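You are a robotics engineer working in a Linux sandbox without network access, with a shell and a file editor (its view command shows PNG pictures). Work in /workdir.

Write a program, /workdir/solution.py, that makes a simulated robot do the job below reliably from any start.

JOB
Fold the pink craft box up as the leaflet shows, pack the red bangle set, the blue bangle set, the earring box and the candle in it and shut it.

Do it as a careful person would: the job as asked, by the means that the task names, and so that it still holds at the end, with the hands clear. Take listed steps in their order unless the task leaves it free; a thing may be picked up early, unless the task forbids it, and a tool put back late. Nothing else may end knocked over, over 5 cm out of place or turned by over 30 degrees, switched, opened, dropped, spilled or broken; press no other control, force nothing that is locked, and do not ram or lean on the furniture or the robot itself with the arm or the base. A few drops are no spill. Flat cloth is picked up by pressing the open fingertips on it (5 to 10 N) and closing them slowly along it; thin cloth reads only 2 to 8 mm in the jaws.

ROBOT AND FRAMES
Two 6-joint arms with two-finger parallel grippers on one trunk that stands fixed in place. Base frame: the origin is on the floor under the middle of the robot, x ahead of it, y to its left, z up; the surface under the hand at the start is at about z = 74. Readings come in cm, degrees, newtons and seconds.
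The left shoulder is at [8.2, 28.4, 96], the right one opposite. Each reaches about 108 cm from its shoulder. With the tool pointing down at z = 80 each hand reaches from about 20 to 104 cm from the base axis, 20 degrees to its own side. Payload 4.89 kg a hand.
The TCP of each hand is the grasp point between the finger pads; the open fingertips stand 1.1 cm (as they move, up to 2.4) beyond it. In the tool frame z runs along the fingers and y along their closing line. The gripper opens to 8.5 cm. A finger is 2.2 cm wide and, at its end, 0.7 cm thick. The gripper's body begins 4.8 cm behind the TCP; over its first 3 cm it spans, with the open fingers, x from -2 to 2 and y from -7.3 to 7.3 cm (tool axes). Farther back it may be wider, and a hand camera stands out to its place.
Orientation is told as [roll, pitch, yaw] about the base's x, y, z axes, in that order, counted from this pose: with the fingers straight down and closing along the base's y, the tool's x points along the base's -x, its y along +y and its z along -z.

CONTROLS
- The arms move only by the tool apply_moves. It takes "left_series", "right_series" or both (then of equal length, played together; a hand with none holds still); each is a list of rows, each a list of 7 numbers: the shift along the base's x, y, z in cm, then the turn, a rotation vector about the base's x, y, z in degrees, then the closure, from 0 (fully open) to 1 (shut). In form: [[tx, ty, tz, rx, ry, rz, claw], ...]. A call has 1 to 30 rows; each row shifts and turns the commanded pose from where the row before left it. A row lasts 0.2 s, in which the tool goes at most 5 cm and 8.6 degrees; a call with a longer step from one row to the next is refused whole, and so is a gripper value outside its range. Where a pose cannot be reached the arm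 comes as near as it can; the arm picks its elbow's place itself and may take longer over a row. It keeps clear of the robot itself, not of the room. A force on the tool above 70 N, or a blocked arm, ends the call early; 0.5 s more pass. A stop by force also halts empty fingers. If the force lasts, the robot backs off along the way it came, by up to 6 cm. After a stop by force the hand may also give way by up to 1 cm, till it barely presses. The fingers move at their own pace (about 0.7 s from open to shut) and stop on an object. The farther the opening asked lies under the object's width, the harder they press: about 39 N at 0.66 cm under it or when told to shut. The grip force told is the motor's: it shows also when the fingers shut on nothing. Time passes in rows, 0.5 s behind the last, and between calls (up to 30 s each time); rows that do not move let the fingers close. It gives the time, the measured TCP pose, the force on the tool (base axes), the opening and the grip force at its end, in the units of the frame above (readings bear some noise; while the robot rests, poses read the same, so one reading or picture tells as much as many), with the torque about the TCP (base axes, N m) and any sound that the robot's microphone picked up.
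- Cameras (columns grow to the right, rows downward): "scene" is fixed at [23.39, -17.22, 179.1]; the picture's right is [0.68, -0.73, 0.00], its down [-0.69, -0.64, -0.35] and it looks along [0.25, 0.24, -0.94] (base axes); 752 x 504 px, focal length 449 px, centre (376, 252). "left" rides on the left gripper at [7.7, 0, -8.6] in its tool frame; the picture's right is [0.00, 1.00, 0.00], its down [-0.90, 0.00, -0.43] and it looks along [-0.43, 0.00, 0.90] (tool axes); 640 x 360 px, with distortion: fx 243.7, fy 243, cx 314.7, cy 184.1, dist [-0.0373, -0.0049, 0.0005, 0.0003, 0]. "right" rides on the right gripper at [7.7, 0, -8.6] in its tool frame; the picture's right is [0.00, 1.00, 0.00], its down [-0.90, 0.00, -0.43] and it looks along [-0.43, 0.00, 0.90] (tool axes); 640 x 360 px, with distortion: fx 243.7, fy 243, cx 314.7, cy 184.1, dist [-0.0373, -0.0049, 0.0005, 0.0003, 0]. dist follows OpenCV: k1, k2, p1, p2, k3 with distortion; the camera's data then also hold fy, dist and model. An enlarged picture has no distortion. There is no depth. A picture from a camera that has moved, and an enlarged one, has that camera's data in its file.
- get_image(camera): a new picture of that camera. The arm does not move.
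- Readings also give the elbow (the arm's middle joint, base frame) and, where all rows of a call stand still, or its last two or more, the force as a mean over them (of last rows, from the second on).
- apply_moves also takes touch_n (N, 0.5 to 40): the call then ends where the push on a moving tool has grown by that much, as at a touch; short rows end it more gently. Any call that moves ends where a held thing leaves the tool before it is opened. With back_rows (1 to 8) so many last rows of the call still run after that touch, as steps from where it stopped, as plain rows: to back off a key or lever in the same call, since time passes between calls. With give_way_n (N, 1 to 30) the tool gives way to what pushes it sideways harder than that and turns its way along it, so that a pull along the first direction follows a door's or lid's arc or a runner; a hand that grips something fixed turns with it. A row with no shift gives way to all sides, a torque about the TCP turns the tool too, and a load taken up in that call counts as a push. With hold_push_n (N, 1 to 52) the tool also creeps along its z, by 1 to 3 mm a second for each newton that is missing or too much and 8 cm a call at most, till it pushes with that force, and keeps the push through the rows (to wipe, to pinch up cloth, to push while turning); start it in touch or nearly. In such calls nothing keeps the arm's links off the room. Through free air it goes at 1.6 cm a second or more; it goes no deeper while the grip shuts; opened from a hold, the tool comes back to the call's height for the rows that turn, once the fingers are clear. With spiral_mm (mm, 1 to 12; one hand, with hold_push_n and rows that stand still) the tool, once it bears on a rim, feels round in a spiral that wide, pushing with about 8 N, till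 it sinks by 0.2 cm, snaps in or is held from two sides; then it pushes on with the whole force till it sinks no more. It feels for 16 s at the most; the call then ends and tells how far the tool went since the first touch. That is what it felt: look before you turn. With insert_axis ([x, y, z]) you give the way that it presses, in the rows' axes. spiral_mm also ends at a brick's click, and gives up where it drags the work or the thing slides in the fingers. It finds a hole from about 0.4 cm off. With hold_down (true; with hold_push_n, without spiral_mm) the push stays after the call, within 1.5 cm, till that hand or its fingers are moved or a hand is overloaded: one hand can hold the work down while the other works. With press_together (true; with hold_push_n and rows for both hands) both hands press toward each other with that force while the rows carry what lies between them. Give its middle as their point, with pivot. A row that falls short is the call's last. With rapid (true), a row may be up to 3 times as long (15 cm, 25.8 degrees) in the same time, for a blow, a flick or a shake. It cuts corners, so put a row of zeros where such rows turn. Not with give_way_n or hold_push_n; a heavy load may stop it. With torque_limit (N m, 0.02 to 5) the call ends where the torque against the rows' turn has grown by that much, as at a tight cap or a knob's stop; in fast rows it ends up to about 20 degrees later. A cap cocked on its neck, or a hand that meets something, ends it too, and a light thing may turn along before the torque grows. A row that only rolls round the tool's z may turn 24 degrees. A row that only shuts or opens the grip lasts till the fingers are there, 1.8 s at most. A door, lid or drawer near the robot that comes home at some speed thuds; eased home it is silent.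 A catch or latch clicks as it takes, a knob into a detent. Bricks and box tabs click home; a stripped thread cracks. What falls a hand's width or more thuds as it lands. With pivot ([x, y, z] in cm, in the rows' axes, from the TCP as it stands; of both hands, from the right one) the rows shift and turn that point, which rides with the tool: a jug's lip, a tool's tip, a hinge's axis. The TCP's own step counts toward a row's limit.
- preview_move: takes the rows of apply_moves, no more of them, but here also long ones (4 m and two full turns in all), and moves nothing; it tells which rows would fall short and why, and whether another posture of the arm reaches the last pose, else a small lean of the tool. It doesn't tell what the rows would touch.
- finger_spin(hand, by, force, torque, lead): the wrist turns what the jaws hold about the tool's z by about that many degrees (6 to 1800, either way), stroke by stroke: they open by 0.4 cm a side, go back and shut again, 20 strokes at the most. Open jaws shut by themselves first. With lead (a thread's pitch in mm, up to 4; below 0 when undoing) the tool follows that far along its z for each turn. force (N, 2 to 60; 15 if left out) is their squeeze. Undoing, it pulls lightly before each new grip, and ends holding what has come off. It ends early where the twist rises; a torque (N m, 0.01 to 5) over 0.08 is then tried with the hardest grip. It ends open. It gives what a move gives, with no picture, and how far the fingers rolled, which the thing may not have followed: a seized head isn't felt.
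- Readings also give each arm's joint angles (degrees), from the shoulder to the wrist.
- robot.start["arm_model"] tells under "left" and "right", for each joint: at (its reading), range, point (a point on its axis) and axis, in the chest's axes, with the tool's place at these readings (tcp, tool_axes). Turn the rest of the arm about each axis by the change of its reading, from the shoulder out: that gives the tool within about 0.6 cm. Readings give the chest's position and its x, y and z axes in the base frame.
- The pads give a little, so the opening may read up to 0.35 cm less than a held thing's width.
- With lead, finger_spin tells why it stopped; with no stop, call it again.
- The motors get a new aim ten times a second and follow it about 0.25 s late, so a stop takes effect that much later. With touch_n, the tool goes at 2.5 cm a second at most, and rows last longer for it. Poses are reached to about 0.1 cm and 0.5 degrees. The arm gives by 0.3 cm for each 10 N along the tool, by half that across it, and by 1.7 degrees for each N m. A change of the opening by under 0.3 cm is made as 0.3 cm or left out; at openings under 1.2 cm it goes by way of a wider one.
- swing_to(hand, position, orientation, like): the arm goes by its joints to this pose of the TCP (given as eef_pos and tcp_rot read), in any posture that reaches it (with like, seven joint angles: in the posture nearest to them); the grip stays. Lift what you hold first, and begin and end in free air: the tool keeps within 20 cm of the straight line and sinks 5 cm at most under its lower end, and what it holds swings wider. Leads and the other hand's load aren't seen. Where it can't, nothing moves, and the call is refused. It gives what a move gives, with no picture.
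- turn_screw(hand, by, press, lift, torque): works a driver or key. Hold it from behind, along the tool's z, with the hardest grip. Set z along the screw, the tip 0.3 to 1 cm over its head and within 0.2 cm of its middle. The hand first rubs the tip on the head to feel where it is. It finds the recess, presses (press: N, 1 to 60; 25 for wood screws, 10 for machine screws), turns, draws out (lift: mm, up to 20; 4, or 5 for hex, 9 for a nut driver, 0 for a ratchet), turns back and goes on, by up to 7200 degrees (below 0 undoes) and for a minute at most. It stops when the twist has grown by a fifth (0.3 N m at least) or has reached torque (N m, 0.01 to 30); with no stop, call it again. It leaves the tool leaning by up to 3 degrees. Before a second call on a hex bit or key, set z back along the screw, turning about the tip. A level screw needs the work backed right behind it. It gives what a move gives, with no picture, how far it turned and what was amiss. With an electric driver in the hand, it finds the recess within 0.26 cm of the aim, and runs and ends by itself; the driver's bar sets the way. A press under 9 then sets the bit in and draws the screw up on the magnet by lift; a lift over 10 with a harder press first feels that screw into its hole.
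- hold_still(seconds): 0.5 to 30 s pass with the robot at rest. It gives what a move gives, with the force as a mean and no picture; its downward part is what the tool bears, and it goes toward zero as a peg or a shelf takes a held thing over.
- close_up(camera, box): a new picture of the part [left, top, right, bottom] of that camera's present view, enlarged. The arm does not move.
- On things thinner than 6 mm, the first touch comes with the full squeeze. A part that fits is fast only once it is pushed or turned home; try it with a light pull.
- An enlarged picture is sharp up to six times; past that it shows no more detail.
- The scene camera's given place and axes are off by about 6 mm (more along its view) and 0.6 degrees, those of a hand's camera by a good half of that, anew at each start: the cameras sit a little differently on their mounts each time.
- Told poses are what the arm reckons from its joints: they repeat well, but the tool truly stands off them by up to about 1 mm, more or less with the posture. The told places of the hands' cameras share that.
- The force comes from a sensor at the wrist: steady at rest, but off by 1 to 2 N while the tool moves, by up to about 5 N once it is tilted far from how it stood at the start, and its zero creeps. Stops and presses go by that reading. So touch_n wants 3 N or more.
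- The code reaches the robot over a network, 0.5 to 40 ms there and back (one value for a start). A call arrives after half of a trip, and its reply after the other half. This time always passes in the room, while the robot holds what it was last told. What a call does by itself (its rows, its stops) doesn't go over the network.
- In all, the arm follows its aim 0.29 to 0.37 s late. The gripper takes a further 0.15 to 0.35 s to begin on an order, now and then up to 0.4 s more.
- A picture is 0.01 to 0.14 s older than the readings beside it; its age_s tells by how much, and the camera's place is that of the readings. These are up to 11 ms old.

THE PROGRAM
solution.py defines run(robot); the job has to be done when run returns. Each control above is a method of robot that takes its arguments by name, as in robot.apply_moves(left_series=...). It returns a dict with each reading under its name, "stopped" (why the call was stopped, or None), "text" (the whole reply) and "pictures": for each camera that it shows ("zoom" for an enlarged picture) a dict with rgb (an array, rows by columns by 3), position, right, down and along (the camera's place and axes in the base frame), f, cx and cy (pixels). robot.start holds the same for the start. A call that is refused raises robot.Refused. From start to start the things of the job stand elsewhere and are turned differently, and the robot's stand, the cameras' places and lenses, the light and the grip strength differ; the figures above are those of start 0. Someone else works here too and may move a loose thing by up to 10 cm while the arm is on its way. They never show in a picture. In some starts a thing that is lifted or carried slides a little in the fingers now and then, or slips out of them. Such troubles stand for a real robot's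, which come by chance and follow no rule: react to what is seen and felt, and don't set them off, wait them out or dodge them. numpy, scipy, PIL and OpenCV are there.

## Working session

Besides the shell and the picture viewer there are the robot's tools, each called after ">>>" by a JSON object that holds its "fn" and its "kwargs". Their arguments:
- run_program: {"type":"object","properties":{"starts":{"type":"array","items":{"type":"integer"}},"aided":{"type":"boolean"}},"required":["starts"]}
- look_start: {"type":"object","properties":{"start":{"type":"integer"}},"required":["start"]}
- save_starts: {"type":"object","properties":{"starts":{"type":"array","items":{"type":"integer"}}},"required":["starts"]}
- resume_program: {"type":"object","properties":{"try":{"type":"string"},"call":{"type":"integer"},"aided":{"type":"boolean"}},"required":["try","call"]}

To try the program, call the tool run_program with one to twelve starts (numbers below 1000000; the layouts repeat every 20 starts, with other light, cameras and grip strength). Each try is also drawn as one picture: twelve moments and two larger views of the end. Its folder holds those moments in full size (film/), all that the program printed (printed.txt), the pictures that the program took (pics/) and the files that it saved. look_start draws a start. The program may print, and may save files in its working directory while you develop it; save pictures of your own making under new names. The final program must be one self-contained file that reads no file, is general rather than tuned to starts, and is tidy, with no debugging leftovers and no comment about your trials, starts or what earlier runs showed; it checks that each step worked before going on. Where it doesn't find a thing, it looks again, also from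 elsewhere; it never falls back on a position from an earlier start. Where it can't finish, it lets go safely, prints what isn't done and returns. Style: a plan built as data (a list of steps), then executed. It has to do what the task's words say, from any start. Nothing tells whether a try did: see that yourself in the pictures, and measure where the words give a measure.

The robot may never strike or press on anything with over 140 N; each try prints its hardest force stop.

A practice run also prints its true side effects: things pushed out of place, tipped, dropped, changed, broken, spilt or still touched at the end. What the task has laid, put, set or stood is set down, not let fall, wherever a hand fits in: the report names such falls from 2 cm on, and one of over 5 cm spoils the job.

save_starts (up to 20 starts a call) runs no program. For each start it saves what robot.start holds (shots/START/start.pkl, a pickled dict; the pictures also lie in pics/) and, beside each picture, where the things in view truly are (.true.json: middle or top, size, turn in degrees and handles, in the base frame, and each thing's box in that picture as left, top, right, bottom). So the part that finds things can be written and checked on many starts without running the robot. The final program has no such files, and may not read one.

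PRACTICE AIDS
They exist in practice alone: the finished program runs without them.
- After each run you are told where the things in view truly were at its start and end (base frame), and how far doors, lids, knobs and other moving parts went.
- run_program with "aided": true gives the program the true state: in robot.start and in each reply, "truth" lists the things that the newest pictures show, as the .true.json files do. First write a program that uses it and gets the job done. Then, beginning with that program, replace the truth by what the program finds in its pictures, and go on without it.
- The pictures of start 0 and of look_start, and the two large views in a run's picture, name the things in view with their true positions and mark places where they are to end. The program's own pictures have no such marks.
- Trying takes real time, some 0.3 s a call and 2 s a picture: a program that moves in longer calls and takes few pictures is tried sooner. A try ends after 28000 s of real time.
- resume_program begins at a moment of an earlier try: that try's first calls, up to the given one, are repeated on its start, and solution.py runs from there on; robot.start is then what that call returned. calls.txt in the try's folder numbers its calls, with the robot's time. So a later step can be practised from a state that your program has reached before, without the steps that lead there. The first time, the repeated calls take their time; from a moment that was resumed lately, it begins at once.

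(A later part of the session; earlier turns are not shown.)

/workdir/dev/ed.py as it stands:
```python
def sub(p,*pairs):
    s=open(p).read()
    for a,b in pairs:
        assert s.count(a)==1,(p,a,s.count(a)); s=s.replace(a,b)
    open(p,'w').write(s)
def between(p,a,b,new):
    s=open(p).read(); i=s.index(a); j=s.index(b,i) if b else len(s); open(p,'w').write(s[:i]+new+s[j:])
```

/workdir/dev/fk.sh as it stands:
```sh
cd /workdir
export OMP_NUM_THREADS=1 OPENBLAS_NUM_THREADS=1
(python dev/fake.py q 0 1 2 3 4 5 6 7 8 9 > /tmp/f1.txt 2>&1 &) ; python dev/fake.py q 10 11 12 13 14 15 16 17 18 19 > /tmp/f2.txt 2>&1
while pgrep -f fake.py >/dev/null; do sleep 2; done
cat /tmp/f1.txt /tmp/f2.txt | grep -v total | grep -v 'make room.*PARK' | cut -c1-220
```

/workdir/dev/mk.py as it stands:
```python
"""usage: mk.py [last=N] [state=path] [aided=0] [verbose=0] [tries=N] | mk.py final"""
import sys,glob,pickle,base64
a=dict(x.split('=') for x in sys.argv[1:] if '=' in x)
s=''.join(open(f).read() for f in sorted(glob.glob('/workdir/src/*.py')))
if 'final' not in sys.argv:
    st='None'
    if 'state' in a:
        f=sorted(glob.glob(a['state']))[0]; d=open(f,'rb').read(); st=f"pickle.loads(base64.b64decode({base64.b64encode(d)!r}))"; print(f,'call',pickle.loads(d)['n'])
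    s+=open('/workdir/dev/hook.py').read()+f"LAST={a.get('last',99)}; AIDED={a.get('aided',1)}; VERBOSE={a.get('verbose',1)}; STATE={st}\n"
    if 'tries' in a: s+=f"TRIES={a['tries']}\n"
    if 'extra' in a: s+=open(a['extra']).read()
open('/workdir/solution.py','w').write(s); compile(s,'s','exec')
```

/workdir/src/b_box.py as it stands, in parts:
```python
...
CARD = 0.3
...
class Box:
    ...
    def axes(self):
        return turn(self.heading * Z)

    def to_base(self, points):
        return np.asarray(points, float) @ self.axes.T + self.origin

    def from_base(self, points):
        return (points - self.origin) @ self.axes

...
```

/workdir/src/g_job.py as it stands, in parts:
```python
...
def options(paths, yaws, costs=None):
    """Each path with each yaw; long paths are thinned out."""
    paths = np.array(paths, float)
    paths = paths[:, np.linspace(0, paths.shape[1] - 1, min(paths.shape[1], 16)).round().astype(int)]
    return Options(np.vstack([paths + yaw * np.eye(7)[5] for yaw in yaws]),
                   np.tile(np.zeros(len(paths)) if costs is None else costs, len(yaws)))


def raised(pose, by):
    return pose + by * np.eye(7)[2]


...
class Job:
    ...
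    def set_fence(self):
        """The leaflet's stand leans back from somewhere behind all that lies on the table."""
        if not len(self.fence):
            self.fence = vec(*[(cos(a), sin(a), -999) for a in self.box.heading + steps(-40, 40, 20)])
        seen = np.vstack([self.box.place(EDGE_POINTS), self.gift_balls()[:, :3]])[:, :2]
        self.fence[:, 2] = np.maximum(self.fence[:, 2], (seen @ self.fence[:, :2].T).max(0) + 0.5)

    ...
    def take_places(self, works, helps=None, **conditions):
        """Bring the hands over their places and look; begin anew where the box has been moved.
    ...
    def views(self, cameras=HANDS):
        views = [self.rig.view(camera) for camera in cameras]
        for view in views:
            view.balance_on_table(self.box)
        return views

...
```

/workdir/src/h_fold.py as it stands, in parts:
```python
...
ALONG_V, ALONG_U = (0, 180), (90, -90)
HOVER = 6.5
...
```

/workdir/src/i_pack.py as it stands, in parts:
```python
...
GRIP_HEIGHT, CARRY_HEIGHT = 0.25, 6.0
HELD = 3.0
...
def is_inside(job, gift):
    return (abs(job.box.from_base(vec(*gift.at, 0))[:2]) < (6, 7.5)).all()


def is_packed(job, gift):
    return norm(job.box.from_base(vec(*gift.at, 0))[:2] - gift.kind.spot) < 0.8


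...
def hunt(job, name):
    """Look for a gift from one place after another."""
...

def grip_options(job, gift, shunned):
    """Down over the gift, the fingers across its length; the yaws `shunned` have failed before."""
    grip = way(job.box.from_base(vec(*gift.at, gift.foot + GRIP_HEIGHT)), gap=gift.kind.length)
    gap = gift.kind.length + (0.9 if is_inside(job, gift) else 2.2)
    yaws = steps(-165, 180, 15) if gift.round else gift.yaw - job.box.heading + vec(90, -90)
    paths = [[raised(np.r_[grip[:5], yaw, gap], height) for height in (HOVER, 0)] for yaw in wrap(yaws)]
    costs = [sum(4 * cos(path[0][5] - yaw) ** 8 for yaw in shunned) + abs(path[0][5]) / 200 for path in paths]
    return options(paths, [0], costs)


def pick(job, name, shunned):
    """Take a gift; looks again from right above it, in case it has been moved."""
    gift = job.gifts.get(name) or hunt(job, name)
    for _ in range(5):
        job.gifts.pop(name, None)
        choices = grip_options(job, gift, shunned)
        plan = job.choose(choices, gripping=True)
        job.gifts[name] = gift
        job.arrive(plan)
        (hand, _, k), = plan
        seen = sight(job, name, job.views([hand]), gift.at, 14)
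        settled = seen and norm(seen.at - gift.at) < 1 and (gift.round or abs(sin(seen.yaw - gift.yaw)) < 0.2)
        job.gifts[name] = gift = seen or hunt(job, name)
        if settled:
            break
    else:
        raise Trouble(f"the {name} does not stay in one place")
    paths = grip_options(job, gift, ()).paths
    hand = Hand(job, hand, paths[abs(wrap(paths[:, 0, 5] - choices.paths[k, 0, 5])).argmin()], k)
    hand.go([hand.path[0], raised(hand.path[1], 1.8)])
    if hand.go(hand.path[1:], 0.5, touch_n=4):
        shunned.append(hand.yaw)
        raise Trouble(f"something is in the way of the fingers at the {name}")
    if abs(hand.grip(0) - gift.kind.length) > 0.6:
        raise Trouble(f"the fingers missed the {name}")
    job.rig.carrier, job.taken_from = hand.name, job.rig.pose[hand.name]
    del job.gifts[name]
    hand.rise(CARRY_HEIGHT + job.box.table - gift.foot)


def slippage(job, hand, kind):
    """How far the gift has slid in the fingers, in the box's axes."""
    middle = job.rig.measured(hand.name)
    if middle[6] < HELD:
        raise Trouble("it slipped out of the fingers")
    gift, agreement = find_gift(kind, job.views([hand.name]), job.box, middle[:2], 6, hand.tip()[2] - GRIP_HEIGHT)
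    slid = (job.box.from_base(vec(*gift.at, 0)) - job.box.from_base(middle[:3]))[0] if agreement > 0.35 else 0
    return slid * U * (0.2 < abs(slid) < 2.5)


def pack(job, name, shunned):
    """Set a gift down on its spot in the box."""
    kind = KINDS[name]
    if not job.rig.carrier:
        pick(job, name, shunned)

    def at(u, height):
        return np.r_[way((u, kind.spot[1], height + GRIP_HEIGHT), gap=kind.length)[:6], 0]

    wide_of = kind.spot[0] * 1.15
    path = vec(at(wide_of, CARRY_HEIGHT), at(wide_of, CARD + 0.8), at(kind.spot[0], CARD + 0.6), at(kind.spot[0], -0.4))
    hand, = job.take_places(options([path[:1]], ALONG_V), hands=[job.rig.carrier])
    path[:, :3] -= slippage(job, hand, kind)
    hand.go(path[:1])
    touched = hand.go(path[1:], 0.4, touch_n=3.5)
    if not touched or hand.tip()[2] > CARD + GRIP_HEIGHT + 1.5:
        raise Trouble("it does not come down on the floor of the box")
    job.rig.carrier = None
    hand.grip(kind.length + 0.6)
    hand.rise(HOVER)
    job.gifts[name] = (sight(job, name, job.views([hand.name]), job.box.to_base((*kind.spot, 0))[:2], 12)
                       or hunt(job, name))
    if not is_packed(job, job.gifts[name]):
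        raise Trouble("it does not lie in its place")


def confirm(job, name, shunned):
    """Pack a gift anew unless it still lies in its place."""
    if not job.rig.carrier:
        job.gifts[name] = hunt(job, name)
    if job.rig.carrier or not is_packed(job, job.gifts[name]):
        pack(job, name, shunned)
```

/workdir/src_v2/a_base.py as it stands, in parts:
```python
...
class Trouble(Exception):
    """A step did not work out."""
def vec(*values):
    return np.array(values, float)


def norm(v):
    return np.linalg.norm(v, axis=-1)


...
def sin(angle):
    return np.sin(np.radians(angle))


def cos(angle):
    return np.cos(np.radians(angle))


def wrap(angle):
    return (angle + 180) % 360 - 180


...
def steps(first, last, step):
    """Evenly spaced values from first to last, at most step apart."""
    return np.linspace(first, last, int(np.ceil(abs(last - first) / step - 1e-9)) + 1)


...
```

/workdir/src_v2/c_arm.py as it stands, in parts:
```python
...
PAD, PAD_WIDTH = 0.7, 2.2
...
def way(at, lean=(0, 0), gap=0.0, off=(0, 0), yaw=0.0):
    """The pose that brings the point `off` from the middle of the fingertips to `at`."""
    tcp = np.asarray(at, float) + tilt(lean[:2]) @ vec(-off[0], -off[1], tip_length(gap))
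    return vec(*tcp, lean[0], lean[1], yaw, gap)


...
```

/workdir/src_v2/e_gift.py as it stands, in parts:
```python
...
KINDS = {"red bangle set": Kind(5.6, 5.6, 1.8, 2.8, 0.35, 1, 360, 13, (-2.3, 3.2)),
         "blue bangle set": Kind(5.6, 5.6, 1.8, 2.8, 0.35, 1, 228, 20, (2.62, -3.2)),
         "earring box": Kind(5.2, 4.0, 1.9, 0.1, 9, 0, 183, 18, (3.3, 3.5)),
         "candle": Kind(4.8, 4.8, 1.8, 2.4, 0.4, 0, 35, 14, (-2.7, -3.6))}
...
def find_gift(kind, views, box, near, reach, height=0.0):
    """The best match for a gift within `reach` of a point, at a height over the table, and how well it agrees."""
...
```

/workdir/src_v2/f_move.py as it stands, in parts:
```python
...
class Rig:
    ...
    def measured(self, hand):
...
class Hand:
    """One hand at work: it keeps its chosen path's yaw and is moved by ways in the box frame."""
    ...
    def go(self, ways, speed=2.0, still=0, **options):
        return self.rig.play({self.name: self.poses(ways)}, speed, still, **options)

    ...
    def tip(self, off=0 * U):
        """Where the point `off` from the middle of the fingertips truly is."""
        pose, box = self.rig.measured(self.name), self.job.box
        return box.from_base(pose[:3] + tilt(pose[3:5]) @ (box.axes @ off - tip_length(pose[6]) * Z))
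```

```bash
cd /workdir && python - <<'E'
exec(open('dev/ed.py').read())
sub('src/e_gift.py',("1, 228, 20, (2.62","1, 246, 38, (2.62"))
p='src/i_pack.py'
sub(p,('''def is_packed(job, gift):
    return norm(job.box.from_base(vec(*gift.at, 0))[:2] - gift.kind.spot) < 0.8''',
'''def off_its_spot(job, gift):
    return norm(job.box.from_base(vec(*gift.at, 0))[:2] - gift.kind.spot)'''),
("    if not is_packed(job, job.gifts[name]):\n        raise","    if off_its_spot(job, job.gifts[name]) > 0.8:\n        raise"),
("job.rig.carrier or not is_packed(job, job.gifts[name])","job.rig.carrier or off_its_spot(job, job.gifts[name]) > 1.3"),
('''    paths = grip_options(job, gift, ()).paths
    hand = Hand(job, hand, paths[abs(wrap(paths[:, 0, 5] - choices.paths[k, 0, 5])).argmin()], k)''',
'''    paths = grip_options(job, gift, ()).paths
    hand = Hand(job, hand, paths[norm(wrap(paths[:, 0, 3:6] - choices.paths[k, 0, 3:6])).argmin()], k)'''))
between(p,'def grip_options','def pick','''def grip_way(foot, width, yaw, pitch, gap=0.0):
    """The fingers on both sides of a gift that stands at `foot`; they lean away from the camera by `pitch`."""
    tips = np.asarray(foot) + (GRIP_HEIGHT + PAD_WIDTH / 2 * sin(pitch)) * Z
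    return np.r_[way(tips, pitch * vec(cos(yaw), sin(yaw)), width, yaw=yaw)[:6], gap]


def grip_options(job, gift, shunned):
    """Down over the gift, the fingers across its length; the yaws `shunned` have failed before."""
    foot, width = job.box.from_base(vec(*gift.at, gift.foot)), gift.kind.length
    gap = width + (0.9 if is_inside(job, gift) else 2.2)
    yaws = steps(-165, 180, 15) if gift.round else wrap(gift.yaw - job.box.heading + vec(90, -90))
    grips = list(product(yaws, (0, 12, 20)))
    paths = [[raised(grip_way(foot, width, *grip, gap), height) for height in (HOVER, 0)] for grip in grips]
    costs = [sum(4 * cos(yaw - bad) ** 8 for bad in shunned) + abs(yaw) / 200 + pitch / 8 for yaw, pitch in grips]
    return options(paths, [0], costs)


''')
between(p,'def slippage','    hand.go(path[:1])','''def foot_height(job, hand):
    """How far above the table the foot of the gift in the fingers is."""
    return hand.tip()[2] - GRIP_HEIGHT - PAD_WIDTH / 2 * sin(norm(job.taken_from[3:5]))


def slippage(job, hand, kind):
    """How far the gift has slid in the fingers, in the box's axes."""
    if job.rig.measured(hand.name)[6] < HELD:
        raise Trouble("it slipped out of the fingers")
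    near = job.box.to_base(hand.tip())[:2]
    gift, agreement = find_gift(kind, job.views([hand.name]), job.box, near, 6, foot_height(job, hand))
    slid = (job.box.from_base(vec(*gift.at, 0)) - hand.tip())[0] if agreement > 0.35 else 0
    return slid * U * (0.2 < abs(slid) < 2.5)


def pack(job, name, shunned):
    """Set a gift down on its spot in the box; it comes down wide of the gifts that are there."""
    kind = KINDS[name]
    if not job.rig.carrier:
        pick(job, name, shunned)
    (u, v), pitch = kind.spot, norm(job.taken_from[3:5])
    feet = (1.15 * u, v, CARRY_HEIGHT), (1.15 * u, v, CARD + 0.8), (u, v, CARD + 0.6), (u, v, -0.4)
    paths = vec(*[[grip_way(foot, kind.length, yaw, pitch) for foot in feet] for yaw in ALONG_V])
    hand, = job.take_places(options(paths[:, :1], [0]), hands=[job.rig.carrier])
    path = paths[hand.choice] - np.r_[slippage(job, hand, kind), 0, 0, hand.yaw, 0]
''')
sub(p,("hand.tip()[2] > CARD + GRIP_HEIGHT + 1.5","foot_height(job, hand) > CARD + 1.5"))
E
sed -n '/^def pack/,/^def confirm/p' src/i_pack.py; bash dev/fk.sh
```

```text
def pack(job, name, shunned):
    """Set a gift down on its spot in the box; it comes down wide of the gifts that are there."""
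    kind = KINDS[name]
    if not job.rig.carrier:
        pick(job, name, shunned)
    (u, v), pitch = kind.spot, norm(job.taken_from[3:5])
    feet = (1.15 * u, v, CARRY_HEIGHT), (1.15 * u, v, CARD + 0.8), (u, v, CARD + 0.6), (u, v, -0.4)
    paths = vec(*[[grip_way(foot, kind.length, yaw, pitch) for foot in feet] for yaw in ALONG_V])
    hand, = job.take_places(options(paths[:, :1], [0]), hands=[job.rig.carrier])
    path = paths[hand.choice] - np.r_[slippage(job, hand, kind), 0, 0, hand.yaw, 0]
    hand.go(path[:1])
    touched = hand.go(path[1:], 0.4, touch_n=3.5)
    if not touched or foot_height(job, hand) > CARD + 1.5:
        raise Trouble("it does not come down on the floor of the box")
    job.rig.carrier = None
    hand.grip(kind.length + 0.6)
    hand.rise(HOVER)
    job.gifts[name] = (sight(job, name, job.views([hand.name]), job.box.to_base((*kind.spot, 0))[:2], 12)
                       or hunt(job, name))
    if off_its_spot(job, job.gifts[name]) > 0.8:
        raise Trouble("it does not lie in its place")


def confirm(job, name, shunned):
5 pack the earring box 21s l [ 21.8  20.2   0.    0.  -38. ] cl [9.  9.  0.5 9.  6.2] ap 99.0 0.0s l [3.8 3.5 0.  0.  0. ] cl [9.  9.  9.  4.4 1.8] ap 99.0 0.0s PARK0
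12 pack the earring box 21s l [ 25.6  21.4   0.    0.  -47. ] cl [9.  9.  0.5 9.  8.3] ap 99.0 0.0s l [3.8 3.5 0.  0.  0. ] cl [9.  9.  9.  4.4 1.8] ap 99.0 0.0s PARK0
14 roll the inner wall over and lock its tabs 35s l [-16.7  -3.3 -15.  -10.   90. ] r [  7.2   0.   16.    0.  180. ] cl [0.7 5.8 9.  6.  2. ] ap 3.3 0.1s JOIN r [  7.3   0.   32.  180. ] ap 4.0
16 roll the inner wall over and lock its tabs 32s l [-16.7   3.3 -15.   10.  -90. ] r [  7.   0.   8.   0. 180.] cl [0.7 8.9 9.  9.  2. ] ap 3.7 0.2s JOIN r [ -6.7   0.  -18.   90. ] ap 4.3
18 roll the inner wall over and lock its tabs 38s r [-16.7  -3.3 -15.  -10.   90. ] l [ 7.3  0.  24.   0.   0. ] cl [9.  0.3 9.  9.  2. ] ap 2.5 0.2s PARK0 JOIN l [  6.7   0.   18.  -90. ] ap 4.3
```

```bash
cd /workdir && python - <<'E'
exec(open('dev/ed.py').read())
sub('src/i_pack.py',('''    gift = job.gifts.get(name) or hunt(job, name)
    for _ in range(5):
        job.gifts.pop(name, None)
''','''    job.gifts[name] = gift = job.gifts.get(name) or hunt(job, name)
    for _ in range(5):
        job.set_fence()
        del job.gifts[name]
'''))
E
python dev/mk.py verbose=1
```

```text
(no output)
```

>>> {"fn": "run_program", "kwargs": {"starts": [23,25,28,31,32,33,34,35,36,37,38,39], "aided": true}}

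```text
start 23: the program ran to its end; ended at 682 s after 408 calls; force stops 0; side effects: none; picture: runs/048_start23/film.png
truly, at the start (base frame, cm): pink craft box middle [38.8, 6.6, 74.1], turned -105.0 degrees; bangle set middle [34.2, 27.6, 74.9], turned -141.0 degrees; pink craft box inside top [39.0, 6.5, 74.3], turned -105.0 degrees; bangle set middle [44.4, -16.6, 74.9], turned -22.0 degrees; earring box middle [60.4, 20.3, 74.9], turned 67.0 degrees; candle middle [32.7, -16.4, 74.9], turned -57.0 degrees; pink craft box right lid wing middle [54.3, -7.3, 74.1], turned to 0.0 degrees (shut 90.0, open 0.0); pink craft box right back ear middle [45.2, -5.9, 74.1], turned to 0.0 degrees (shut 90.0, open 0.0); pink craft box lid middle [56.5, 1.8, 74.1], turned to -0.0 degrees (shut 90.0, open 0.0); pink craft box lid flap middle [64.7, -0.4, 74.1], turned to 0.0 degrees (shut 90.0, open 0.0); pearl coil middle [55.6, -33.4, 74.5], turned 170.0 degrees; pearl coil middle [49.0, -33.4, 74.5], turned 40.0 degrees; pink craft box back wall middle [47.9, 4.1, 74.1], turned to -0.0 degrees (shut 90.0, open 0.0); pink craft box right side middle [36.1, -3.5, 74.1], turned to 0.0 degrees (shut 90.0, open 0.0); pearl coil middle [42.4, -33.4, 74.5], turned 110.0 degrees; pearl coil middle [55.6, -40.0, 74.5], turned -80.0 degrees
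truly, at the end (base frame, cm): pink craft box middle [34.8, 7.2, 74.1], turned -108.0 degrees; pearl coil middle [42.4, -33.4, 74.5], turned 110.0 degrees; pearl coil middle [35.8, -33.4, 74.5], turned -50.0 degrees; pearl coil middle [49.0, -33.4, 74.5], turned 40.0 degrees; pearl coil middle [42.4, -40.0, 74.5], turned 5.0 degrees; pearl coil middle [35.8, -40.0, 74.5], turned 80.0 degrees; pearl coil middle [49.0, -40.0, 74.5], turned -150.0 degrees; pearl coil middle [55.6, -33.4, 74.5], turned 170.0 degrees; pearl coil middle [55.6, -40.0, 74.5], turned -80.0 degrees; pink craft box left side middle [37.4, 15.0, 76.4], turned to 89.6 degrees (shut 90.0, open 0.0); pink craft box left lid wing middle [37.5, 14.3, 76.6], turned to 93.7 degrees (shut 90.0, open 0.0); gluing board middle [46.8, -53.0, 75.5], turned -90.0 degrees; pink craft box lid middle [35.3, 7.1, 78.3], turned to 92.9 degrees (shut 90.0, open 0.0); pink craft box wall top middle [28.3, 9.4, 78.7], turned to 86.7 degrees (shut 90.0, open 0.0); pink craft box inner wall middle [28.7, 9.3, 76.5], turned to 92.3 degrees (shut 90.0, open 0.0); pink craft box front wall middle [28.0, 9.5, 76.4], turned to 89.4 degrees (shut 90.0, open 0.0)
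truly, parts that move: pink craft box right lid wing turns from 90 (shut) to 0 (open) degrees: 0 at the start, 0 to 172 on the way, 94.4 at the end; pink craft box right back ear turns from 90 (shut) to 0 (open) degrees: 0 at the start, -9.9 to 154.5 on the way, 89.5 at the end; pink craft box lid turns from 90 (shut) to 0 (open) degrees: -0 at the start, -0.3 to 92.9 on the way, 92.9 at the end; pink craft box lid flap turns from 90 (shut) to 0 (open) degrees: 0 at the start, 0 to 112.7 on the way, 87.2 at the end; pink craft box back wall turns from 90 (shut) to 0 (open) degrees: -0 at the start, -0.8 to 91 on the way, 89.9 at the end; pink craft box right side turns from 90 (shut) to 0 (open) degrees: 0 at the start, 0 to 139.4 on the way, 89.4 at the end; pink craft box left side turns from 90 (shut) to 0 (open) degrees: 0 at the start, 0 to 138.4 on the way, 89.6 at the end; pink craft box left front ear turns from 90 (shut) to 0 (open) degrees: -0 at the start, -7.7 to 127.2 on the way, 89.6 at the end
raise the front wall: the inner wall is not between the fingers
raise the front wall: the inner wall is not between the fingers
raise the front wall: the inner wall is not between the fingers
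The box is folded, packed and shut.

start 25: the program ran to its end; ended at 593 s after 341 calls; force stops 0; side effects: none; picture: runs/048_start25/film.png
truly, at the start (base frame, cm): pink craft box middle [49.8, -9.0, 74.1], turned -87.0 degrees; bangle set middle [35.6, 11.1, 74.9], turned -89.0 degrees; pink craft box inside top [50.0, -9.0, 74.3], turned -87.0 degrees; bangle set middle [57.1, -31.7, 74.9], turned 58.0 degrees; earring box middle [67.0, 12.1, 74.9], turned -125.0 degrees; candle middle [45.9, -32.7, 74.9], turned 6.0 degrees; pearl coil middle [60.6, -48.4, 74.5], turned 170.0 degrees; pearl coil middle [54.0, -48.4, 74.5], turned 40.0 degrees; pink craft box left back ear middle [58.5, 1.9, 74.1], turned to 0.0 degrees (shut 90.0, open 0.0); pearl coil middle [60.6, -55.0, 74.5], turned -80.0 degrees; pearl coil middle [54.0, -55.0, 74.5], turned -150.0 degrees; pink craft box left lid wing middle [67.8, 1.4, 74.1], turned to 0.0 degrees (shut 90.0, open 0.0); pearl coil middle [47.4, -48.4, 74.5], turned 110.0 degrees; pink craft box left side middle [49.2, 1.4, 74.1], turned to 0.0 degrees (shut 90.0, open 0.0); pearl coil middle [47.4, -55.0, 74.5], turned 5.0 degrees; pearl coil middle [40.8, -48.4, 74.5], turned -50.0 degrees
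truly, at the end (base frame, cm): pink craft box middle [46.2, -9.4, 74.1], turned -84.0 degrees; pink craft box inside top [46.4, -9.4, 74.3], turned -84.0 degrees; pink craft box right side middle [47.1, -17.5, 76.4], turned to 89.6 degrees (shut 90.0, open 0.0); pink craft box right lid wing middle [47.4, -16.9, 76.6], turned to 94.2 degrees (shut 90.0, open 0.0); pearl coil middle [40.8, -48.4, 74.5], turned -50.0 degrees; pearl coil middle [47.4, -48.4, 74.5], turned 110.0 degrees; pink craft box wall top middle [39.4, -10.1, 78.6], turned to 92.3 degrees (shut 90.0, open 0.0); pearl coil middle [54.0, -48.4, 74.5], turned 40.0 degrees; pink craft box lid middle [46.8, -9.3, 78.3], turned to 94.2 degrees (shut 90.0, open 0.0); pink craft box front wall middle [39.1, -10.2, 76.4], turned to 89.4 degrees (shut 90.0, open 0.0); pink craft box inner wall middle [39.8, -10.1, 76.4], turned to 86.8 degrees (shut 90.0, open 0.0); pink craft box lid flap middle [40.2, -10.0, 76.2], turned to 85.6 degrees (shut 90.0, open 0.0); pearl coil middle [40.8, -55.0, 74.5], turned 80.0 degrees; pearl coil middle [47.4, -55.0, 74.5], turned 5.0 degrees; pearl coil middle [60.6, -48.4, 74.5], turned 170.0 degrees; pearl coil middle [54.0, -55.0, 74.5], turned -150.0 degrees
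truly, parts that move: pink craft box left back ear turns from 90 (shut) to 0 (open) degrees: 0 at the start, -10.9 to 154 on the way, 89.5 at the end; pink craft box left lid wing turns from 90 (shut) to 0 (open) degrees: 0 at the start, 0 to 172 on the way, 94.3 at the end; pink craft box left side turns from 90 (shut) to 0 (open) degrees: 0 at the start, 0 to 139.9 on the way, 89.6 at the end; pink craft box right back ear turns from 90 (shut) to 0 (open) degrees: 0 at the start, -11.9 to 152.6 on the way, 89.5 at the end; pink craft box right front ear turns from 90 (shut) to 0 (open) degrees: -0 at the start, -12 to 126.5 on the way, 89.6 at the end; pink craft box right side turns from 90 (shut) to 0 (open) degrees: 0 at the start, 0 to 140.4 on the way, 89.6 at the end; pink craft box front wall turns from 90 (shut) to 0 (open) degrees: -0 at the start, -0.1 to 90.8 on the way, 89.4 at the end; pink craft box wall top turns from 90 (shut) to 0 (open) degrees: -0 at the start, -0 to 95.5 on the way, 92.3 at the end
The box is folded, packed and shut.

start 28: the program ran to its end; ended at 358 s after 233 calls; force stops 0; side effects: none; picture: runs/048_start28/film.png
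truly, at the start (base frame, cm): pink craft box middle [50.9, 10.3, 74.1], turned -86.0 degrees; bangle set middle [47.6, 31.0, 74.9], turned 11.0 degrees; pink craft box inside top [51.0, 10.4, 74.3], turned -86.0 degrees; bangle set middle [51.0, -10.2, 74.9], turned 130.0 degrees; earring box middle [56.7, 30.5, 74.9], turned 18.0 degrees; candle middle [49.3, -20.7, 74.9], turned -143.0 degrees; pink craft box right back ear middle [60.9, 0.6, 74.1], turned to 0.0 degrees (shut 90.0, open 0.0); pearl coil middle [60.6, -28.4, 74.5], turned 170.0 degrees; pink craft box right lid wing middle [70.1, 2.3, 74.1], turned to 0.0 degrees (shut 90.0, open 0.0); pink craft box right side middle [51.6, 0.0, 74.1], turned to 0.0 degrees (shut 90.0, open 0.0); pearl coil middle [54.0, -28.4, 74.5], turned 40.0 degrees; pink craft box left back ear middle [59.5, 21.4, 74.1], turned to 0.0 degrees (shut 90.0, open 0.0); pink craft box left side middle [50.1, 20.7, 74.1], turned to 0.0 degrees (shut 90.0, open 0.0); pearl coil middle [47.4, -28.4, 74.5], turned 110.0 degrees; pearl coil middle [60.6, -35.0, 74.5], turned -80.0 degrees; pink craft box left lid wing middle [68.8, 21.0, 74.1], turned to 0.0 degrees (shut 90.0, open 0.0)
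truly, at the end (base frame, cm): pink craft box middle [60.5, 10.4, 74.1], turned -76.0 degrees; bangle set middle [47.6, 31.0, 74.9], turned 11.0 degrees; pink craft box inside top [60.6, 10.4, 74.3], turned -76.0 degrees; bangle set middle [51.0, -10.2, 74.9], turned 130.0 degrees; earring box middle [56.7, 30.5, 74.9], turned 18.0 degrees; candle middle [49.3, -20.7, 74.9], turned -143.0 degrees; pink craft box left back ear middle [65.9, 17.5, 76.4], turned to 86.8 degrees (shut 90.0, open 0.0); pink craft box right back ear middle [68.5, 6.5, 76.4], turned to 87.4 degrees (shut 90.0, open 0.0); pink craft box right side middle [62.4, 2.4, 76.4], turned to 89.8 degrees (shut 90.0, open 0.0); pink craft box left side middle [58.6, 18.3, 76.4], turned to 89.8 degrees (shut 90.0, open 0.0); pink craft box back wall middle [69.2, 12.5, 75.5], turned to 36.9 degrees (shut 90.0, open 0.0); pink craft box left lid wing middle [74.1, 23.3, 81.0], turned to 0.2 degrees (shut 90.0, open 0.0); pink craft box lid middle [76.1, 14.2, 80.9], turned to 0.1 degrees (shut 90.0, open 0.0); pink craft box right lid wing middle [78.5, 5.1, 81.0], turned to 0.2 degrees (shut 90.0, open 0.0); pink craft box right front ear middle [55.1, 3.6, 76.4], turned to 89.6 degrees (shut 90.0, open 0.0); pink craft box wall top middle [53.8, 8.8, 78.6], turned to 93.0 degrees (shut 90.0, open 0.0)
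truly, parts that move: pink craft box right back ear turns from 90 (shut) to 0 (open) degrees: 0 at the start, -12.8 to 155.1 on the way, 87.4 at the end; pink craft box right lid wing turns from 90 (shut) to 0 (open) degrees: 0 at the start, 0 to 0.2 on the way, 0.2 at the end; pink craft box right side turns from 90 (shut) to 0 (open) degrees: 0 at the start, 0 to 140.8 on the way, 89.8 at the end; pink craft box left back ear turns from 90 (shut) to 0 (open) degrees: 0 at the start, -10 to 153.2 on the way, 86.8 at the end; pink craft box left side turns from 90 (shut) to 0 (open) degrees: 0 at the start, 0 to 139.5 on the way, 89.8 at the end; pink craft box left lid wing turns from 90 (shut) to 0 (open) degrees: 0 at the start, 0 to 0.2 on the way, 0.2 at the end; pink craft box left front ear turns from 90 (shut) to 0 (open) degrees: -0 at the start, -10 to 127.4 on the way, 89.6 at the end; pink craft box front wall turns from 90 (shut) to 0 (open) degrees: -0 at the start, -0 to 90.5 on the way, 89.4 at the end
fold the right wing: the box is not seen where it should be
look again: the box is not seen where it should be
fold the right wing: the box is not seen where it should be
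look again: the box is not seen where it should be
fold the right wing: the box is not seen where it should be
look again: the box is not seen where it should be
fold the right wing: the box is not seen where it should be
look again: the box is not seen where it should be
fold the right wing: the box is not seen where it should be
look again: the box is not seen where it should be
Not done: fold the right wing; fold the left wing; fold the flap; set the box on its floor; pack the red bangle set; pack the blue bangle set; pack the earring box; pack the candle; see that the red bangle set is still in; see that the blue bangle set is still in; see that the earring box is still in; see that the candle is still in; shut the lid; take the hands away

start 31: the program ran to its end; ended at 582 s after 335 calls; force stops 0; side effects: none; picture: runs/048_start31/film.png
truly, at the start (base frame, cm): pink craft box middle [45.1, -3.6, 74.1], turned -62.0 degrees; bangle set middle [41.8, 24.1, 74.9], turned -2.0 degrees; pink craft box inside top [45.2, -3.6, 74.3], turned -62.0 degrees; bangle set middle [68.4, -28.2, 74.9], turned 19.0 degrees; earring box middle [50.7, 23.1, 74.9], turned 168.0 degrees; candle middle [53.4, -22.3, 74.9], turned 169.0 degrees; pearl coil middle [54.0, -38.4, 74.5], turned 40.0 degrees; pearl coil middle [60.6, -38.4, 74.5], turned 170.0 degrees; pink craft box left lid wing middle [57.1, 13.4, 74.1], turned to 0.0 degrees (shut 90.0, open 0.0); pink craft box lid flap middle [68.7, 9.0, 74.1], turned to 0.0 degrees (shut 90.0, open 0.0); pearl coil middle [47.4, -38.4, 74.5], turned 110.0 degrees; pearl coil middle [54.0, -45.0, 74.5], turned -150.0 degrees; pearl coil middle [60.6, -45.0, 74.5], turned -80.0 degrees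; pink craft box right side middle [50.0, -12.8, 74.1], turned to 0.0 degrees (shut 90.0, open 0.0); pearl coil middle [40.8, -38.4, 74.5], turned -50.0 degrees; pearl coil middle [47.4, -45.0, 74.5], turned 5.0 degrees
truly, at the end (base frame, cm): pink craft box middle [42.7, -6.1, 74.1], turned -62.0 degrees; pink craft box inside top [42.9, -6.0, 74.3], turned -62.0 degrees; pearl coil middle [40.8, -38.4, 74.5], turned -50.0 degrees; pearl coil middle [47.4, -38.4, 74.5], turned 110.0 degrees; pearl coil middle [40.8, -45.0, 74.5], turned 80.0 degrees; pearl coil middle [54.0, -38.4, 74.5], turned 40.0 degrees; pearl coil middle [47.4, -45.0, 74.5], turned 5.0 degrees; pearl coil middle [54.0, -45.0, 74.5], turned -150.0 degrees; pink craft box right side middle [46.5, -13.3, 76.4], turned to 89.7 degrees (shut 90.0, open 0.0); pearl coil middle [60.6, -38.4, 74.5], turned 170.0 degrees; pink craft box wall top middle [36.6, -9.2, 78.6], turned to 91.7 degrees (shut 90.0, open 0.0); pearl coil middle [60.6, -45.0, 74.5], turned -80.0 degrees; pink craft box front wall middle [36.3, -9.4, 76.4], turned to 89.4 degrees (shut 90.0, open 0.0); pink craft box inner wall middle [37.0, -9.1, 76.4], turned to 87.4 degrees (shut 90.0, open 0.0); pink craft box lid flap middle [37.4, -8.9, 76.2], turned to 84.3 degrees (shut 90.0, open 0.0); pink craft box lid middle [43.3, -5.7, 78.3], turned to 95.3 degrees (shut 90.0, open 0.0)
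truly, parts that move: pink craft box left lid wing turns from 90 (shut) to 0 (open) degrees: 0 at the start, 0 to 172 on the way, 94.6 at the end; pink craft box lid flap turns from 90 (shut) to 0 (open) degrees: 0 at the start, 0 to 114 on the way, 84.3 at the end; pink craft box right side turns from 90 (shut) to 0 (open) degrees: 0 at the start, 0 to 138.2 on the way, 89.7 at the end; pink craft box left back ear turns from 90 (shut) to 0 (open) degrees: 0 at the start, -9.9 to 154.6 on the way, 89.5 at the end; pink craft box right front ear turns from 90 (shut) to 0 (open) degrees: -0 at the start, -7.2 to 126 on the way, 89.6 at the end; pink craft box left side turns from 90 (shut) to 0 (open) degrees: 0 at the start, 0 to 139.5 on the way, 90.6 at the end; pink craft box back wall turns from 90 (shut) to 0 (open) degrees: -0 at the start, -0.8 to 91 on the way, 89.3 at the end; pink craft box left front ear turns from 90 (shut) to 0 (open) degrees: -0 at the start, -9.9 to 126.3 on the way, 89.6 at the end
The box is folded, packed and shut.

start 32: the program ran to its end; ended at 604 s after 343 calls; force stops 0; side effects: none; picture: runs/048_start32/film.png
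truly, at the start (base frame, cm): pink craft box middle [42.3, -1.2, 74.1], turned -83.0 degrees; bangle set middle [36.8, 20.6, 74.9], turned -83.0 degrees; pink craft box inside top [42.4, -1.2, 74.3], turned -83.0 degrees; bangle set middle [44.8, -21.1, 74.9], turned 2.0 degrees; earring box middle [61.6, 22.7, 74.9], turned 50.0 degrees; candle middle [52.2, -26.2, 74.9], turned -102.0 degrees; pink craft box left lid wing middle [59.6, 10.3, 74.1], turned to 0.0 degrees (shut 90.0, open 0.0); pink craft box left back ear middle [50.3, 10.2, 74.1], turned to 0.0 degrees (shut 90.0, open 0.0); pink craft box left side middle [41.0, 9.1, 74.1], turned to 0.0 degrees (shut 90.0, open 0.0); pink craft box right back ear middle [52.8, -10.4, 74.1], turned to 0.0 degrees (shut 90.0, open 0.0); pink craft box right side middle [43.5, -11.6, 74.1], turned to 0.0 degrees (shut 90.0, open 0.0); pink craft box right lid wing middle [61.9, -8.3, 74.1], turned to 0.0 degrees (shut 90.0, open 0.0); pink craft box lid middle [60.4, 1.0, 74.1], turned to 0.0 degrees (shut 90.0, open 0.0); pearl coil middle [49.0, -38.4, 74.5], turned 40.0 degrees; pearl coil middle [55.6, -38.4, 74.5], turned 170.0 degrees; pink craft box back wall middle [51.6, -0.1, 74.1], turned to -0.0 degrees (shut 90.0, open 0.0)
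truly, at the end (base frame, cm): pink craft box middle [38.6, -1.5, 74.1], turned -82.0 degrees; pink craft box inside top [38.8, -1.5, 74.3], turned -82.0 degrees; pearl coil middle [42.4, -38.4, 74.5], turned 110.0 degrees; pearl coil middle [35.8, -38.4, 74.5], turned -50.0 degrees; pearl coil middle [49.0, -38.4, 74.5], turned 40.0 degrees; pearl coil middle [42.4, -45.0, 74.5], turned 5.0 degrees; pearl coil middle [35.8, -45.0, 74.5], turned 80.0 degrees; pearl coil middle [49.0, -45.0, 74.5], turned -150.0 degrees; pearl coil middle [55.6, -38.4, 74.5], turned 170.0 degrees; pearl coil middle [55.6, -45.0, 74.5], turned -80.0 degrees; pink craft box right side middle [39.7, -9.6, 76.4], turned to 89.5 degrees (shut 90.0, open 0.0); pink craft box right lid wing middle [40.0, -9.0, 76.6], turned to 94.5 degrees (shut 90.0, open 0.0); gluing board middle [46.8, -58.0, 75.5], turned -90.0 degrees; pink craft box left side middle [37.5, 6.5, 76.4], turned to 89.5 degrees (shut 90.0, open 0.0); pink craft box left lid wing middle [37.9, 6.0, 76.6], turned to 94.3 degrees (shut 90.0, open 0.0); pink craft box lid middle [39.2, -1.5, 78.3], turned to 93.5 degrees (shut 90.0, open 0.0)
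truly, parts that move: pink craft box left lid wing turns from 90 (shut) to 0 (open) degrees: 0 at the start, 0 to 172 on the way, 94.3 at the end; pink craft box left back ear turns from 90 (shut) to 0 (open) degrees: 0 at the start, -10.4 to 154.3 on the way, 89.7 at the end; pink craft box left side turns from 90 (shut) to 0 (open) degrees: 0 at the start, 0 to 139.7 on the way, 89.5 at the end; pink craft box right back ear turns from 90 (shut) to 0 (open) degrees: 0 at the start, -11.9 to 155.7 on the way, 89.5 at the end; pink craft box right side turns from 90 (shut) to 0 (open) degrees: 0 at the start, 0 to 140.4 on the way, 89.5 at the end; pink craft box right lid wing turns from 90 (shut) to 0 (open) degrees: 0 at the start, 0 to 172 on the way, 94.5 at the end; pink craft box lid turns from 90 (shut) to 0 (open) degrees: 0 at the start, -0.3 to 93.5 on the way, 93.5 at the end; pink craft box back wall turns from 90 (shut) to 0 (open) degrees: -0 at the start, -0.7 to 91.1 on the way, 89.4 at the end
The box is folded, packed and shut.

start 33: the program ran to its end; ended at 622 s after 358 calls; force stops 0; side effects: none; picture: runs/048_start33/film.png
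truly, at the start (base frame, cm): pink craft box middle [45.0, -3.9, 74.1], turned -106.0 degrees; bangle set middle [43.2, 19.2, 74.9], turned 11.0 degrees; pink craft box inside top [45.2, -3.9, 74.3], turned -106.0 degrees; bangle set middle [53.9, -27.3, 74.9], turned 81.0 degrees; earring box middle [52.4, 16.2, 74.9], turned 41.0 degrees; candle middle [36.0, -28.7, 74.9], turned 152.0 degrees; pearl coil middle [55.6, -38.4, 74.5], turned 170.0 degrees; pearl coil middle [55.6, -45.0, 74.5], turned -80.0 degrees; pink craft box left back ear middle [56.8, 3.6, 74.1], turned to 0.0 degrees (shut 90.0, open 0.0); pink craft box left side middle [47.8, 6.2, 74.1], turned to 0.0 degrees (shut 90.0, open 0.0); pearl coil middle [49.0, -38.4, 74.5], turned 40.0 degrees; pearl coil middle [49.0, -45.0, 74.5], turned -150.0 degrees; pink craft box right lid wing middle [60.4, -17.9, 74.1], turned to 0.0 degrees (shut 90.0, open 0.0); pink craft box left front ear middle [38.5, 8.7, 74.1], turned to -0.0 degrees (shut 90.0, open 0.0); pink craft box left lid wing middle [65.4, 0.2, 74.1], turned to 0.0 degrees (shut 90.0, open 0.0); medallion leaflet middle [76.7, -61.0, 87.3], turned -90.0 degrees
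truly, at the end (base frame, cm): pink craft box middle [41.6, -2.8, 74.1], turned -104.0 degrees; pearl coil middle [42.4, -38.4, 74.5], turned 110.0 degrees; pearl coil middle [35.8, -38.4, 74.5], turned -50.0 degrees; pearl coil middle [49.0, -38.4, 74.5], turned 40.0 degrees; pearl coil middle [42.4, -45.0, 74.5], turned 5.0 degrees; pearl coil middle [35.8, -45.0, 74.5], turned 80.0 degrees; pearl coil middle [49.0, -45.0, 74.5], turned -150.0 degrees; pearl coil middle [55.6, -38.4, 74.5], turned 170.0 degrees; pearl coil middle [55.6, -45.0, 74.5], turned -80.0 degrees; pink craft box right side middle [39.6, -10.7, 76.4], turned to 89.5 degrees (shut 90.0, open 0.0); pink craft box right lid wing middle [40.0, -10.2, 76.6], turned to 93.7 degrees (shut 90.0, open 0.0); gluing board middle [46.8, -58.0, 75.5], turned -90.0 degrees; pink craft box left side middle [43.6, 5.1, 76.4], turned to 89.4 degrees (shut 90.0, open 0.0); pink craft box right front ear middle [33.6, -6.3, 76.4], turned to 89.6 degrees (shut 90.0, open 0.0); pink craft box lid middle [42.1, -2.9, 78.3], turned to 92.8 degrees (shut 90.0, open 0.0); pink craft box back wall middle [48.5, -4.6, 76.4], turned to 89.9 degrees (shut 90.0, open 0.0)
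truly, parts that move: pink craft box left back ear turns from 90 (shut) to 0 (open) degrees: 0 at the start, -10.5 to 153.2 on the way, 89.8 at the end; pink craft box left side turns from 90 (shut) to 0 (open) degrees: 0 at the start, 0 to 139.8 on the way, 89.4 at the end; pink craft box right lid wing turns from 90 (shut) to 0 (open) degrees: 0 at the start, 0 to 172 on the way, 93.7 at the end; pink craft box left front ear turns from 90 (shut) to 0 (open) degrees: -0 at the start, -10.5 to 127 on the way, 89.6 at the end; pink craft box left lid wing turns from 90 (shut) to 0 (open) degrees: 0 at the start, 0 to 172 on the way, 94.2 at the end; pink craft box right back ear turns from 90 (shut) to 0 (open) degrees: 0 at the start, -9.9 to 154 on the way, 90.2 at the end; pink craft box right side turns from 90 (shut) to 0 (open) degrees: 0 at the start, 0 to 139.4 on the way, 89.5 at the end; pink craft box back wall turns from 90 (shut) to 0 (open) degrees: -0 at the start, -0.7 to 91 on the way, 89.9 at the end
roll the inner wall over and lock its tabs: the inner wall does not come down
The box is folded, packed and shut.

start 34: the program ran to its end; ended at 570 s after 338 calls; force stops 0; side effects: none; picture: runs/048_start34/film.png
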